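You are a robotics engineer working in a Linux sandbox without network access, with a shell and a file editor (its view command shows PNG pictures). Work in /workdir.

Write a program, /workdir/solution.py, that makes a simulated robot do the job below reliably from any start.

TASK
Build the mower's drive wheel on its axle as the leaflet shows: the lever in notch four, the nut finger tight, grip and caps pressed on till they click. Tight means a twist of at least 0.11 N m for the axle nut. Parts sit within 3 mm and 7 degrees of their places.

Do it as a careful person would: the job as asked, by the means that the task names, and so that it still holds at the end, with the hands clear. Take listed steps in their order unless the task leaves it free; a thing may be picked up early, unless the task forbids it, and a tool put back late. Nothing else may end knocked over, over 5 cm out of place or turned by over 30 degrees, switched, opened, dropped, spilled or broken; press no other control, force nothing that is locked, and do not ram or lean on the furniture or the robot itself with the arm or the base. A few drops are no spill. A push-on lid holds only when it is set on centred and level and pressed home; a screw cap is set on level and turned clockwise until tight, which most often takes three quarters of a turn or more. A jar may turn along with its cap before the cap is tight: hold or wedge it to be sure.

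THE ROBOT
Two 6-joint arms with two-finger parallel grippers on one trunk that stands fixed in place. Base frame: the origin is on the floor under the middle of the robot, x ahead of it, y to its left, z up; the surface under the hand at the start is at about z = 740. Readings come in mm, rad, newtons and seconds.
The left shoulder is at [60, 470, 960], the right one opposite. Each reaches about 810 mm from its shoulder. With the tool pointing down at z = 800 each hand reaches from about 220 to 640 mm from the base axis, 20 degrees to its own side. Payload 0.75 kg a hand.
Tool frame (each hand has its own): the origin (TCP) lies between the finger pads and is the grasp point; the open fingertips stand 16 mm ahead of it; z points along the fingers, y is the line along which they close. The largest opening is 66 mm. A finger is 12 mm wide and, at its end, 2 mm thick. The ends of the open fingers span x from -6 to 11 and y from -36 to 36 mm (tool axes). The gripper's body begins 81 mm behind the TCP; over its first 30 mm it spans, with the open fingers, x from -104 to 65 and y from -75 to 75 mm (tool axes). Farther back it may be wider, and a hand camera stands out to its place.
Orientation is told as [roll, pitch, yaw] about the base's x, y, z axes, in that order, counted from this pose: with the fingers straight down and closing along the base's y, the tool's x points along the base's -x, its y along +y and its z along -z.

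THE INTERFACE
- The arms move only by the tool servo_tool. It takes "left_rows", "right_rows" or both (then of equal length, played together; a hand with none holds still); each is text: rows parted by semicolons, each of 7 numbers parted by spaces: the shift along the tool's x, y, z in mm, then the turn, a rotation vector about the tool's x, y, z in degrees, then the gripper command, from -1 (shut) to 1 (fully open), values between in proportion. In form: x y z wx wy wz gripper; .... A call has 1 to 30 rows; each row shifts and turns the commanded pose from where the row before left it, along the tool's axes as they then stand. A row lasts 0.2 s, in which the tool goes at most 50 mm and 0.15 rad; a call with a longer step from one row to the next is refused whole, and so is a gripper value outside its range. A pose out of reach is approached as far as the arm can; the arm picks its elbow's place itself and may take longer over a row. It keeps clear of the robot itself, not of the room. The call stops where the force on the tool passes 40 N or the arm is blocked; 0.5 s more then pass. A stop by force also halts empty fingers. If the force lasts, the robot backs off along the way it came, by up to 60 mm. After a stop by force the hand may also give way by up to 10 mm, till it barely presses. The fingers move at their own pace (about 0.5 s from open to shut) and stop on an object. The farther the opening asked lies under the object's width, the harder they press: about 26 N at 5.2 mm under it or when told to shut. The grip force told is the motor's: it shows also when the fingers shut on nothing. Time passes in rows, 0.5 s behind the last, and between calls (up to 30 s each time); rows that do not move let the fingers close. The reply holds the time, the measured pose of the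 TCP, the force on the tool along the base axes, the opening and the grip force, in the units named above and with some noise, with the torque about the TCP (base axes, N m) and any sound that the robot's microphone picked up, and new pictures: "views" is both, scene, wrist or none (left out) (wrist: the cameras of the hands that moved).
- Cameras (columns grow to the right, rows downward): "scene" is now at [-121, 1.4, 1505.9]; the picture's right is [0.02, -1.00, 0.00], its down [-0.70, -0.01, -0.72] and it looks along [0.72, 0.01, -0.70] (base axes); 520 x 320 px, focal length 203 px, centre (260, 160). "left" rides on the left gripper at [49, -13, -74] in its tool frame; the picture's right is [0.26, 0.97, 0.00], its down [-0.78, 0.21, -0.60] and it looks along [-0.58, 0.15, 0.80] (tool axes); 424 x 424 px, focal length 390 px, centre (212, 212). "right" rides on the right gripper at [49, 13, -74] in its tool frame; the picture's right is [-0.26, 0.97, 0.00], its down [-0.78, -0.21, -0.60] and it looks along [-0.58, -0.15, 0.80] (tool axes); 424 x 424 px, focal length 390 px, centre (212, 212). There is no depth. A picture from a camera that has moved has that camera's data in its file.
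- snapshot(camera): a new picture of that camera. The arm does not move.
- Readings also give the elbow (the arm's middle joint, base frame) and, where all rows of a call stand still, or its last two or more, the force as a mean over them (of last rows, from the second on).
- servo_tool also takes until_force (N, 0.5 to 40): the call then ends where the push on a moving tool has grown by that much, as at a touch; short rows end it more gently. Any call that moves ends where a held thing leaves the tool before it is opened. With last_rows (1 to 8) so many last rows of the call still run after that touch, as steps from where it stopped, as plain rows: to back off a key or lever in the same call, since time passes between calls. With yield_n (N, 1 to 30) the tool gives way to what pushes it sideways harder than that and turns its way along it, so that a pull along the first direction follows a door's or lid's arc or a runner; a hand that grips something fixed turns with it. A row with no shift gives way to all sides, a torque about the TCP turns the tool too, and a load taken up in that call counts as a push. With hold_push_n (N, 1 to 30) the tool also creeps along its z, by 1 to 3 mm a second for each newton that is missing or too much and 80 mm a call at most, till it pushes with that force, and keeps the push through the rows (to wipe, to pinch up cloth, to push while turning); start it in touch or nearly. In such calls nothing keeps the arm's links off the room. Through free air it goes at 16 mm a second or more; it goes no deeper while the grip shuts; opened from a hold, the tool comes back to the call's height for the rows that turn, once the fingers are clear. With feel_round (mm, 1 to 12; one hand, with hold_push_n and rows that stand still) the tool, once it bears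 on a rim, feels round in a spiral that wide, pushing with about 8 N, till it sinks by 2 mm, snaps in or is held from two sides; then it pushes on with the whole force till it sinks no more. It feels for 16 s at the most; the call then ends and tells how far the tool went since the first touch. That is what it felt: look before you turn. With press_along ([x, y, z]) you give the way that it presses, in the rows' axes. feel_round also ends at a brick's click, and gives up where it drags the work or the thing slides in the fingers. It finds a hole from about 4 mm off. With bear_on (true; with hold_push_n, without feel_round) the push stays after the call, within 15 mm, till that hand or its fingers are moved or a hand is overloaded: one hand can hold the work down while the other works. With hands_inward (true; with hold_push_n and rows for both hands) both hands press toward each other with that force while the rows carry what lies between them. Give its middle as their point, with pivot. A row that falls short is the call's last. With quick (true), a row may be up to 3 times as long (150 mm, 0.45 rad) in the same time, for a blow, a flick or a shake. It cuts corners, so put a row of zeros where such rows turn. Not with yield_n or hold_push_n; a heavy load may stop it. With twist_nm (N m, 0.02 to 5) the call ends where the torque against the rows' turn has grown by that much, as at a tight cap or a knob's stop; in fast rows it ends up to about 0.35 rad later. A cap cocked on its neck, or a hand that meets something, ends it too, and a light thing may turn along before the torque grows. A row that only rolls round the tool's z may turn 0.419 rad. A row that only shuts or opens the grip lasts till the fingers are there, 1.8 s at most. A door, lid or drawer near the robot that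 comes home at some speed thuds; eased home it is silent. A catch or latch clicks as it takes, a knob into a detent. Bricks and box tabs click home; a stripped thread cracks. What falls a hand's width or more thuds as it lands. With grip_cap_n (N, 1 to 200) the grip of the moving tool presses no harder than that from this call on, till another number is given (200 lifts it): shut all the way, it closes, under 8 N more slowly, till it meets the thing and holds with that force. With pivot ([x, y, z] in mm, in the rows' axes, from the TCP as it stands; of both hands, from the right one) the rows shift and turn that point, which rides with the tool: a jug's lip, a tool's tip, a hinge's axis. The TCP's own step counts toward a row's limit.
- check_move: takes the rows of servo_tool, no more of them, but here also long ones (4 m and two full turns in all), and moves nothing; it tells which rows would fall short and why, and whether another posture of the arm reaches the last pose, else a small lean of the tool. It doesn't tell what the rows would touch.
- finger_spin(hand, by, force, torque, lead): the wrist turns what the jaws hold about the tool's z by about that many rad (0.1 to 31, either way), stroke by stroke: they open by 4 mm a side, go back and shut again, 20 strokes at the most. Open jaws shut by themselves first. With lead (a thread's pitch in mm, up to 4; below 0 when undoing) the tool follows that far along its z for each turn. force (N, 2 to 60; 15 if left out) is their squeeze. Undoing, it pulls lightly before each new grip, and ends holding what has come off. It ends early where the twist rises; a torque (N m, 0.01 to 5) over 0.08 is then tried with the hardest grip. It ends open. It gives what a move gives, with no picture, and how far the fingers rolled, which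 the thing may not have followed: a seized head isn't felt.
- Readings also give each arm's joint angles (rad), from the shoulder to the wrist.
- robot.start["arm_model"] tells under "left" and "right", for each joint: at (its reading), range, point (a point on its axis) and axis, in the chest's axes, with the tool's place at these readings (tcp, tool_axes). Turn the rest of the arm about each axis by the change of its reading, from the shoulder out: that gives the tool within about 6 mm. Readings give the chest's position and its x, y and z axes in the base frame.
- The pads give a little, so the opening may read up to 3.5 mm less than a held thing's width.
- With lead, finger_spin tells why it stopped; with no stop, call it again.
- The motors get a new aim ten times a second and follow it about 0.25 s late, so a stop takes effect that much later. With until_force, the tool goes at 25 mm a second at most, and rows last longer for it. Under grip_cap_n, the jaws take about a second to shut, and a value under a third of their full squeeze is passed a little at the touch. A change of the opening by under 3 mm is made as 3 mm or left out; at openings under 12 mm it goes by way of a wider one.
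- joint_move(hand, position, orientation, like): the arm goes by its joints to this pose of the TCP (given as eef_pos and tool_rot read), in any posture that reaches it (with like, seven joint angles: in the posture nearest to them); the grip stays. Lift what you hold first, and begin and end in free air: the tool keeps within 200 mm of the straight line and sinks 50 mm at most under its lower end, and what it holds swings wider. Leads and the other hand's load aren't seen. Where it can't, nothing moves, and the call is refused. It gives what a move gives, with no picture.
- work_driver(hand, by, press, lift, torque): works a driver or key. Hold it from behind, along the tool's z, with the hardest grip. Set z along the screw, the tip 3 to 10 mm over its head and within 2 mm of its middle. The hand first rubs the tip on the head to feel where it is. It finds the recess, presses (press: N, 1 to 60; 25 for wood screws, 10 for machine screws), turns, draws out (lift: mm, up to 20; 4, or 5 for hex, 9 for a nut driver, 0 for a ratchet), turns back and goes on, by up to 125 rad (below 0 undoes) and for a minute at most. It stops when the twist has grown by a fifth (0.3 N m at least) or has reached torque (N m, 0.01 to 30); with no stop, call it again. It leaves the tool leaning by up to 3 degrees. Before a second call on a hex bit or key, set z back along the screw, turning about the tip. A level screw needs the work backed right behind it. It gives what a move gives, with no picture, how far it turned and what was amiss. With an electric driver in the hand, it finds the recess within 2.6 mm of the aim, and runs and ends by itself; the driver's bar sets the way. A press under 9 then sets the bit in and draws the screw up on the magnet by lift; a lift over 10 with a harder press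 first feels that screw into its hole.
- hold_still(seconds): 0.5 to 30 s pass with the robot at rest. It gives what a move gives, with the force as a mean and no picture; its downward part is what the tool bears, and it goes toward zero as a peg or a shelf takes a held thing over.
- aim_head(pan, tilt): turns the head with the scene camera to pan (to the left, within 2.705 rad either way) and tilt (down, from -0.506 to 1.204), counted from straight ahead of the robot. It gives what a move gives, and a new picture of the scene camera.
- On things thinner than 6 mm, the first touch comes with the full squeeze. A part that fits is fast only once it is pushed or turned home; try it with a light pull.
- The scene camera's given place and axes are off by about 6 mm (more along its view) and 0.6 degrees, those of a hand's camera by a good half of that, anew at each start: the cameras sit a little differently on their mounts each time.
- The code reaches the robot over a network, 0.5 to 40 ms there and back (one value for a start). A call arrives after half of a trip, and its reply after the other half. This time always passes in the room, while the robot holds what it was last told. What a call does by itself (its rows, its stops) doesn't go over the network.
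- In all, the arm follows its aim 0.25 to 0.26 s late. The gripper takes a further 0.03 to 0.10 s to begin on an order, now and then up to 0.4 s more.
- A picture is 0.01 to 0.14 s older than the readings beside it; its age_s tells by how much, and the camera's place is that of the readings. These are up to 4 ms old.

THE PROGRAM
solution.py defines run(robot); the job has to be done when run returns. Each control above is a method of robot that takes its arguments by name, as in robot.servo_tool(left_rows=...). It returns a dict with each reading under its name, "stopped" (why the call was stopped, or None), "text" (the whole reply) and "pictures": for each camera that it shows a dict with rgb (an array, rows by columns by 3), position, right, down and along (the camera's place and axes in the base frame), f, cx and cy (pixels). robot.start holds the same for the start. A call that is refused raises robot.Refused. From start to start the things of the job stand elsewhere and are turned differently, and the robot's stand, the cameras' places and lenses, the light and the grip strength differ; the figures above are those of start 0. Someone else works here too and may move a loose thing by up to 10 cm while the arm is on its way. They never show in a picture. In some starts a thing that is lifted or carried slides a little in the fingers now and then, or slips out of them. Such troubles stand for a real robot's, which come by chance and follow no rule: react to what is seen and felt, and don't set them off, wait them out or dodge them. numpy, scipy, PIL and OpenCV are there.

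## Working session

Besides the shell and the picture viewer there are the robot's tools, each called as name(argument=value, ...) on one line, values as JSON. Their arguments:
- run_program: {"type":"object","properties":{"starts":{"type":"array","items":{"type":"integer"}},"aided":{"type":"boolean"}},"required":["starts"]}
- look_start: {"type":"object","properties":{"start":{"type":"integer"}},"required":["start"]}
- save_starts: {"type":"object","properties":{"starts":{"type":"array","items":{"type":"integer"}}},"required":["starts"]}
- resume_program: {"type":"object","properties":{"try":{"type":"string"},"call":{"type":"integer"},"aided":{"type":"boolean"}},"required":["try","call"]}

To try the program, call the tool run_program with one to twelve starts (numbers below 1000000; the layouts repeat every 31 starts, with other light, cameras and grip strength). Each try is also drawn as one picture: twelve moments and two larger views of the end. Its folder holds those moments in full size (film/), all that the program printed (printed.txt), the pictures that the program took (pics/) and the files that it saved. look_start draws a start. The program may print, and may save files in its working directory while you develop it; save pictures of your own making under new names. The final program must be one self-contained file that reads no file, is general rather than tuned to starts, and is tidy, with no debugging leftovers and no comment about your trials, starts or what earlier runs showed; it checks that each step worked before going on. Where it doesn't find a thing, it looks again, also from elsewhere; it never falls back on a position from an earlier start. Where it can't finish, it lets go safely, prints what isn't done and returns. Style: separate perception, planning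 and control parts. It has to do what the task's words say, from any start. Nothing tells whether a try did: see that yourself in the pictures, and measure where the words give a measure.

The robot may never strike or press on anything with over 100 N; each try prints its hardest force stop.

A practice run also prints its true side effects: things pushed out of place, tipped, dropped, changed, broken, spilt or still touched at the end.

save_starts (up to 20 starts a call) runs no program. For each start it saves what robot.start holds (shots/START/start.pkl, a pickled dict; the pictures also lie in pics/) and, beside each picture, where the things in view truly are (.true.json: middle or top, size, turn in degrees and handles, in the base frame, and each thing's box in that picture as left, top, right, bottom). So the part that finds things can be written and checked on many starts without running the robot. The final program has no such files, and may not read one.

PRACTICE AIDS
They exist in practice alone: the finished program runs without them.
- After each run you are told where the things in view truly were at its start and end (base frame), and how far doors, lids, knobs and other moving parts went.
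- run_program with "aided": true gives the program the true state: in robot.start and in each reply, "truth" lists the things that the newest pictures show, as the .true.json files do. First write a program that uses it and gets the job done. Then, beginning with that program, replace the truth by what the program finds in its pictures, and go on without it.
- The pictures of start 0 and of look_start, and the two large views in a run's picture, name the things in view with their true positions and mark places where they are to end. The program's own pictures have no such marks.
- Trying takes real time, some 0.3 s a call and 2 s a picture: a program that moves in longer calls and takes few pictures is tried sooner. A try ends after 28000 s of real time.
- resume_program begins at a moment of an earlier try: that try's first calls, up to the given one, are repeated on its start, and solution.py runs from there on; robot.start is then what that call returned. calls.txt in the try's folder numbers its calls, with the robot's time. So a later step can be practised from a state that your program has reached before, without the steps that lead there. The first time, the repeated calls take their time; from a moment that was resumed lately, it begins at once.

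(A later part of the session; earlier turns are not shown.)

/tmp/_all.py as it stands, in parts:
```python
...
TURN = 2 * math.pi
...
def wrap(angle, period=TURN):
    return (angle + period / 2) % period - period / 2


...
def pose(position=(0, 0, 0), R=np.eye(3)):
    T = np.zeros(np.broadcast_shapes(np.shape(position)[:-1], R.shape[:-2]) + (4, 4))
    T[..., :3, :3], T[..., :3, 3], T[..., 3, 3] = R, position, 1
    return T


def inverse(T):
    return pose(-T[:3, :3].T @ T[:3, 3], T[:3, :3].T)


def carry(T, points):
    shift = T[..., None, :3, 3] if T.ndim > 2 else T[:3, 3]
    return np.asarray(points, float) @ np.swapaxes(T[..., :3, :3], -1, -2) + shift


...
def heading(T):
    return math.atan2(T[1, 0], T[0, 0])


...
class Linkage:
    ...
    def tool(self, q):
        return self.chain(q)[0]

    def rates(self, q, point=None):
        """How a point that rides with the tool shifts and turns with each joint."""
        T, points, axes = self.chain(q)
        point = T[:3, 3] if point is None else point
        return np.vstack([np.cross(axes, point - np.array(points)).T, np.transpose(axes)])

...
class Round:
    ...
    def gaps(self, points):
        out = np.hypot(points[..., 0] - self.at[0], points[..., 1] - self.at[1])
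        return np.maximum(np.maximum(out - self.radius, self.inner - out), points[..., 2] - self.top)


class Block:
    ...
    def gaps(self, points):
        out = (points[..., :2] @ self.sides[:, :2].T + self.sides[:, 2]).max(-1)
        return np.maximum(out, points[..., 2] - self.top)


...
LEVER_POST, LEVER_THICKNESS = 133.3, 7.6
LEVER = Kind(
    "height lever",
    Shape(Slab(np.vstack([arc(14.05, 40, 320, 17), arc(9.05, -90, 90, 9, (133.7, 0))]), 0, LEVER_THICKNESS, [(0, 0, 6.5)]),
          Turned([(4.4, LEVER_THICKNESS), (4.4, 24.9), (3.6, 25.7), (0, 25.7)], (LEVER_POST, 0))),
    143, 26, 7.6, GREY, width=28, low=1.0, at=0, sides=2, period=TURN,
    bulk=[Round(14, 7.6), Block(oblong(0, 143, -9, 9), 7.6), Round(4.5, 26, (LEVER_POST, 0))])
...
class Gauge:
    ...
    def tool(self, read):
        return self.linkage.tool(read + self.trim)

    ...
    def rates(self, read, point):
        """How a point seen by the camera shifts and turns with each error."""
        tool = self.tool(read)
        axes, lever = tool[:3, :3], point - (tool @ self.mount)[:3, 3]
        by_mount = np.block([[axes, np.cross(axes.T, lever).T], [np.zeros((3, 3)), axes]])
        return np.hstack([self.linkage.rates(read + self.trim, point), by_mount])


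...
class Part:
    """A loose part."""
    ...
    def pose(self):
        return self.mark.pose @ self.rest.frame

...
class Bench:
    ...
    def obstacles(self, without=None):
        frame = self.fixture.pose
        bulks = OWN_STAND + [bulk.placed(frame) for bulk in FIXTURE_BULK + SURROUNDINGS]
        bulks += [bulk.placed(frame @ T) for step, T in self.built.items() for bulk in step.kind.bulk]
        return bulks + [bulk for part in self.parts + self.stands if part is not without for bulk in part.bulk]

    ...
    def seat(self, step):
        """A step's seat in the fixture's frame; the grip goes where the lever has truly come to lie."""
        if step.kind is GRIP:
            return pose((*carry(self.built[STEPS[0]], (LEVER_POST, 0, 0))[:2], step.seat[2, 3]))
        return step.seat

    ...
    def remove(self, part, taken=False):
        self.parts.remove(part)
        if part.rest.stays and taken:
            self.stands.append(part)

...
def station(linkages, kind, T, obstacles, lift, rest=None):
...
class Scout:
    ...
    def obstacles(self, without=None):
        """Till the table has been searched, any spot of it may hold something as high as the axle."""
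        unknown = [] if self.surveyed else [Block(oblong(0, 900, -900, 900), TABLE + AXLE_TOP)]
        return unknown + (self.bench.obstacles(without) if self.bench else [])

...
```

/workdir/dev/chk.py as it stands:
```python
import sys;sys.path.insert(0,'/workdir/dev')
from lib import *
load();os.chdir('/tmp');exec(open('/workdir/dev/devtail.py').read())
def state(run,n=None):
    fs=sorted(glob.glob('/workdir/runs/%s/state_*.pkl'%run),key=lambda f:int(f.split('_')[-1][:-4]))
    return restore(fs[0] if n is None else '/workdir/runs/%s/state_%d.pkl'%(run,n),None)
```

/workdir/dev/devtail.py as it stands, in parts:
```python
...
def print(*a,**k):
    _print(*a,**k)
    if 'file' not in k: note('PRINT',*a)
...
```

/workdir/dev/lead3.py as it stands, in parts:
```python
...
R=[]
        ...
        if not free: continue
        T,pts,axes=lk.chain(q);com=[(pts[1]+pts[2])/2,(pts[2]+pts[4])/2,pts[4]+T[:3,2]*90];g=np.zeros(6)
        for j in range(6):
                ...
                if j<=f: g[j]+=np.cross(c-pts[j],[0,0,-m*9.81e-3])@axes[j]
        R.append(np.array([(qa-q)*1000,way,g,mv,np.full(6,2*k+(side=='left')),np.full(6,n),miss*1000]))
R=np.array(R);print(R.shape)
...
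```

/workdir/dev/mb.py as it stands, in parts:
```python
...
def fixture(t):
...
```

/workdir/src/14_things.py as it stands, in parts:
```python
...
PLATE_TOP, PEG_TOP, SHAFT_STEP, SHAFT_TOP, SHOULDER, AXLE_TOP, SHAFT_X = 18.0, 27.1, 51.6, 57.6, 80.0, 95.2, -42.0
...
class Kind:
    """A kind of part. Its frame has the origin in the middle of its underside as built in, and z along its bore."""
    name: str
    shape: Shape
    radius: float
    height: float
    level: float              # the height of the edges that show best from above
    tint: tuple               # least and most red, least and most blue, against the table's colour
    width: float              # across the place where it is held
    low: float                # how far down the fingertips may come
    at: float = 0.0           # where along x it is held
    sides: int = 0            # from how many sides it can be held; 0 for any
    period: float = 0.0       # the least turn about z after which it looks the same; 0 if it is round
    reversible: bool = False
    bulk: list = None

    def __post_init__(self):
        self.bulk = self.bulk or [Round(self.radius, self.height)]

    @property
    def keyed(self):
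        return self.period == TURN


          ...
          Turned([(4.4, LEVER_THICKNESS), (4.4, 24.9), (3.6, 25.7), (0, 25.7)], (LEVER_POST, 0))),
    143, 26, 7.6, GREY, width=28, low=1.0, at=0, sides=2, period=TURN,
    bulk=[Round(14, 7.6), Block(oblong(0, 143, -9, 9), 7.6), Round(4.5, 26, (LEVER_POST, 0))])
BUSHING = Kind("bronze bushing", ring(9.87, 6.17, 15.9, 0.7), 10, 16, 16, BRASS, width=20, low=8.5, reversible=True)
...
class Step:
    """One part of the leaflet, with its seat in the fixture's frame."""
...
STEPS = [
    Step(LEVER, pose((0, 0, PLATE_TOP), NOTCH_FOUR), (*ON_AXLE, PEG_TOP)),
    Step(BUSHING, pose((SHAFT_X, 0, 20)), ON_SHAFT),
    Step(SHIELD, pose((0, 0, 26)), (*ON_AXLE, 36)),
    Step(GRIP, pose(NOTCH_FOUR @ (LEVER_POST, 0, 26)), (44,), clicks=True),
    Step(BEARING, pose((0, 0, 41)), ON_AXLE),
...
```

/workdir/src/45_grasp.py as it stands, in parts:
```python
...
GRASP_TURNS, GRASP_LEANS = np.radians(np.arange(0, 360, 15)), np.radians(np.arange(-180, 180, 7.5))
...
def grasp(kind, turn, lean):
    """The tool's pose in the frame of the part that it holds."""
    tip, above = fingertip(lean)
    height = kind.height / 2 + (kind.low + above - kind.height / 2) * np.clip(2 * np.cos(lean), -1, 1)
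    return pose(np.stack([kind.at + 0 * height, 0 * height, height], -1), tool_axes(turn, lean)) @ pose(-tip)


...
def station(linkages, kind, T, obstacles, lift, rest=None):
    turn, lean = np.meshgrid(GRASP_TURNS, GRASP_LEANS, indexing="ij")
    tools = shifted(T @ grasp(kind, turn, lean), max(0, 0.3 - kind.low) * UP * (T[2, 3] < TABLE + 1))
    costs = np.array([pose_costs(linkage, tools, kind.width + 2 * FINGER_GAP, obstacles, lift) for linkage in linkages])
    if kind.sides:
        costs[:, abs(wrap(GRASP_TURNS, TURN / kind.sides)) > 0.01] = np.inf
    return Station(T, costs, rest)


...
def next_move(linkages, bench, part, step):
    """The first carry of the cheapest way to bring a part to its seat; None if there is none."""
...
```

```bash
cd /workdir && python3 - <<'E'
s=open('dev/lead3.py').read()
a=s.index('        T,pts,axes');b=s.index('        R.append')
s=s[:a]+'        g=-lk.rates(q,carry(lk.tool(q),(0,0,-110)))[2]/1000\n'+s[b:]
open('dev/lead3.py','w').write(s)
p='src/14_things.py';s=open(p).read()
s=s.replace('''    period: float = 0.0       # the least turn about z''','''    play: float = 0.01        # how far off those sides the fingers may stand
    period: float = 0.0       # the least turn about z''')
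s=s.replace("width=28, low=1.0, at=0, sides=2, period=TURN,","width=28, low=1.0, sides=2, play=0.55, period=TURN,")
s=s.replace("Step(BUSHING, pose((SHAFT_X, 0, 20))","Step(BUSHING, pose((SHAFT_X, 0, PLATE_TOP))")
open(p,'w').write(s)
p='src/45_grasp.py';s=open(p).read()
s=s.replace('''        costs[:, abs(wrap(GRASP_TURNS, TURN / kind.sides)) > 0.01] = np.inf''','''        off = abs(wrap(GRASP_TURNS, TURN / kind.sides))
        costs += np.where(off > kind.play, np.inf, 2 * off)[:, None]''')
open(p,'w').write(s)
E
python3 dev/lead3.py 017 | cut -c1-90
cat > dev/t4.py <<'E'
exec(open('/workdir/dev/chk.py').read())
for d in sorted(glob.glob('/workdir/runs/%s_start*'%sys.argv[1])):
    run=d.split('/')[-1];sc=state(run);b=sc.bench;lk=[a.linkage for a in sc.rig.arms.values()];out=[];t0=time.time()
    for i,step in enumerate(STEPS):
        parts=[p for p in b.parts if p.kind is step.kind];txt=''
        for k in range(4):
            plans=[(p,next_move(lk,b,p,step)) for p in parts];plans=[x for x in plans if x[1]]
            if not plans: txt+='NONE';p=parts[0];break
            p,m=min(plans,key=lambda x:x[1].cost)
            txt+='%s%d'%(m.side[0],abs(np.degrees(math.asin(m.grasp[2,0]))))+('' if k else '(%.0f)'%m.cost if m.cost>2 else '')
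            if m.rest is None: break
            b.remove(p,True);T=m.target@inverse(m.rest.frame);p=Part(m.rest,T);b.parts.append(p);parts=[p];txt+='>'
        b.remove(p,True);b.built[step]=b.seat(step);out.append(txt)
    print(run[4:],' '.join(out),'%.0fs'%(time.time()-t0),flush=True)
E
timeout 550 python3 dev/t4.py 017
```

```text
(392, 7, 6)
0 379 [0.47, 0.0, 2.57, 0.0] res [1.45 4.45] per-arm centre sd 1.0 half sd 0.7 g [0. 0.] m
1 384 [1.96, -53.94, 5.94, 27.69] res [2.46 6.65] per-arm centre sd 1.3 half sd 1.6 g [0.2
2 383 [-8.73, 7.97, 10.03, -8.63] res [ 3.14 11.27] per-arm centre sd 1.9 half sd 1.7 g [0
3 273 [-0.16, -51.98, 2.31, 30.81] res [1.67 4.21] per-arm centre sd 1.1 half sd 1.0 g [-0
4 374 [0.49, -63.09, 3.38, 8.86] res [2.75 8.04] per-arm centre sd 1.5 half sd 0.9 g [-0.0
5 346 [0.12, 0.0, 3.54, 0.0] res [2.55 6.4 ] per-arm centre sd 1.3 half sd 1.1 g [-0.  0.]
start0 r7 r15 r7 r59(4) l15 r15 l15 r15 r15 l15 l15 l15 l15 r0 4s
start1 r7(2) l0 r7 r82(8)>r44 l15 r15 l15 r15 r15 l15 l29 l15 l15 r7 8s
start10 r15(3) r15 r7 r60(9)>r44 r7 r15 l45(4) r15 r15 l44(4) r22 l44(4) l7(5)>r7 r22 9s
start17 r7(15)>r45 r7(5)>l22 r37(3) r90(7)>r44 l22 r7(5)>l22 l29 r7(5)>l22 r7(5)>l22 l29 l22 l22 l22 NONE 24s
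start2 NONE l22 r7 r82(8)>r44 r7 r15 l29 r15 r15 l29 r22 l22 l29 r22 10s
start20 r0 r7 r0 r52(3) r7 r7 l7(4)>r7 r7 r22 l22(7)>r37 r7 l7(4)>r7 r7 r7 9s
start4 r7 r7 r7 r59(5) r29 r7 l37(2) r7 r7 l37(2) l37(2) l37(2) l45(4) r7 3s
start5 r29(8)>r0 r15 r7 r82(8)>r44 l22 r7 r22 r7 r15 l29 l45(4) l22 l22 r29 15s
start6 r7 r15 r7 r59(4) r22 r15 r7 r7 r7 l29 l29 l29 r7 NONE 6s
start7 r29(3) r37(2) r22 r52(3) l22 r29(2) l22 r29 r29 l22 l22 l22 l22 r22 2s
start8 NONE r7 r7 r60(10)>r44 r7 r7 l29 r7 r7 l29 l22 l22 r7 r7 10s
start9 r7 r22 r7 r44(3) r22 r7 r7 r22 r7 l29 l29 l29 r7 l29 4s
```

```bash
cd /workdir && cat > dev/t5.py <<'E'
exec(open('/workdir/dev/chk.py').read())
import dataclasses
for run in ('017_start2','017_start8','017_start5'):
    sc=state(run);b=sc.bench;lk=[a.linkage for a in sc.rig.arms.values()]
    p=[p for p in b.parts if p.kind is LEVER][0]
    for k in (LEVER,dataclasses.replace(LEVER,width=8.8,low=12,at=LEVER_POST,sides=0),dataclasses.replace(LEVER,width=18,at=60,play=.01)):
        s=station(lk,k,p.pose,b.obstacles(),40);print(run,k.at,np.isfinite(s.costs).sum((1,2)),s.costs.min((1,2)))
    print(p.pose[:2,3]-b.fixture.pose[:2,3],np.degrees(heading(p.pose)))
for d in sorted(glob.glob('/workdir/runs/017_start*')):
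    b=state(d.split('/')[-1]).bench;F=inverse(b.fixture.pose)
    print(d[-7:],[(p.kind.name[:9],np.round(carry(F,p.middle)[:2]).tolist()) for p in b.parts if min(k.gaps(b.fixture.pose[:3,3]) for k in p.bulk)<125 or min(k.gaps(carry(b.fixture.pose,(128,-37,0))) for k in p.bulk)<40])
E
python3 dev/t5.py
```

```text
017_start2 0.0 [0 0] [inf inf]
017_start2 133.3 [26  0] [0.4 inf]
017_start2 60 [0 0] [inf inf]
[152.5  46.9] 98.77240249614157
017_start8 0.0 [0 2] [inf 1.7]
017_start8 133.3 [ 0 58] [inf 0.3]
017_start8 60 [0 0] [inf inf]
[119.2   0.9] -71.24703710889449
017_start5 0.0 [0 4] [inf 1.6]
017_start5 133.3 [ 0 90] [inf 0.2]
017_start5 60 [0 0] [inf inf]
[ 250.4 -273.3] -104.26631577155942
_start0 [('hub cap', [141.0, -77.0])]
_start1 [('drive whe', [-203.0, 37.0]), ('dust shie', [212.0, -4.0])]
start10 [('height le', [133.0, -57.0]), ('bronze bu', [6.0, -106.0])]
start17 [('hub cap', [79.0, 116.0]), ('pinion ge', [120.0, -82.0])]
_start2 [('ball bear', [-90.0, -87.0]), ('ball bear', [-24.0, -111.0])]
start20 [('bronze bu', [20.0, -109.0])]
_start4 [('pinion ge', [32.0, -122.0]), ('lever gri', [171.0, 45.0])]
_start5 []
_start6 [('dust shie', [217.0, -26.0]), ('spacer sl', [-131.0, -1.0]), ('hub cap', [-15.0, 111.0])]
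_start7 []
_start8 [('height le', [-1.0, 119.0]), ('drive whe', [-208.0, 56.0])]
_start9 [('height le', [150.0, -63.0]), ('spacer sl', [-81.0, -96.0])]
```

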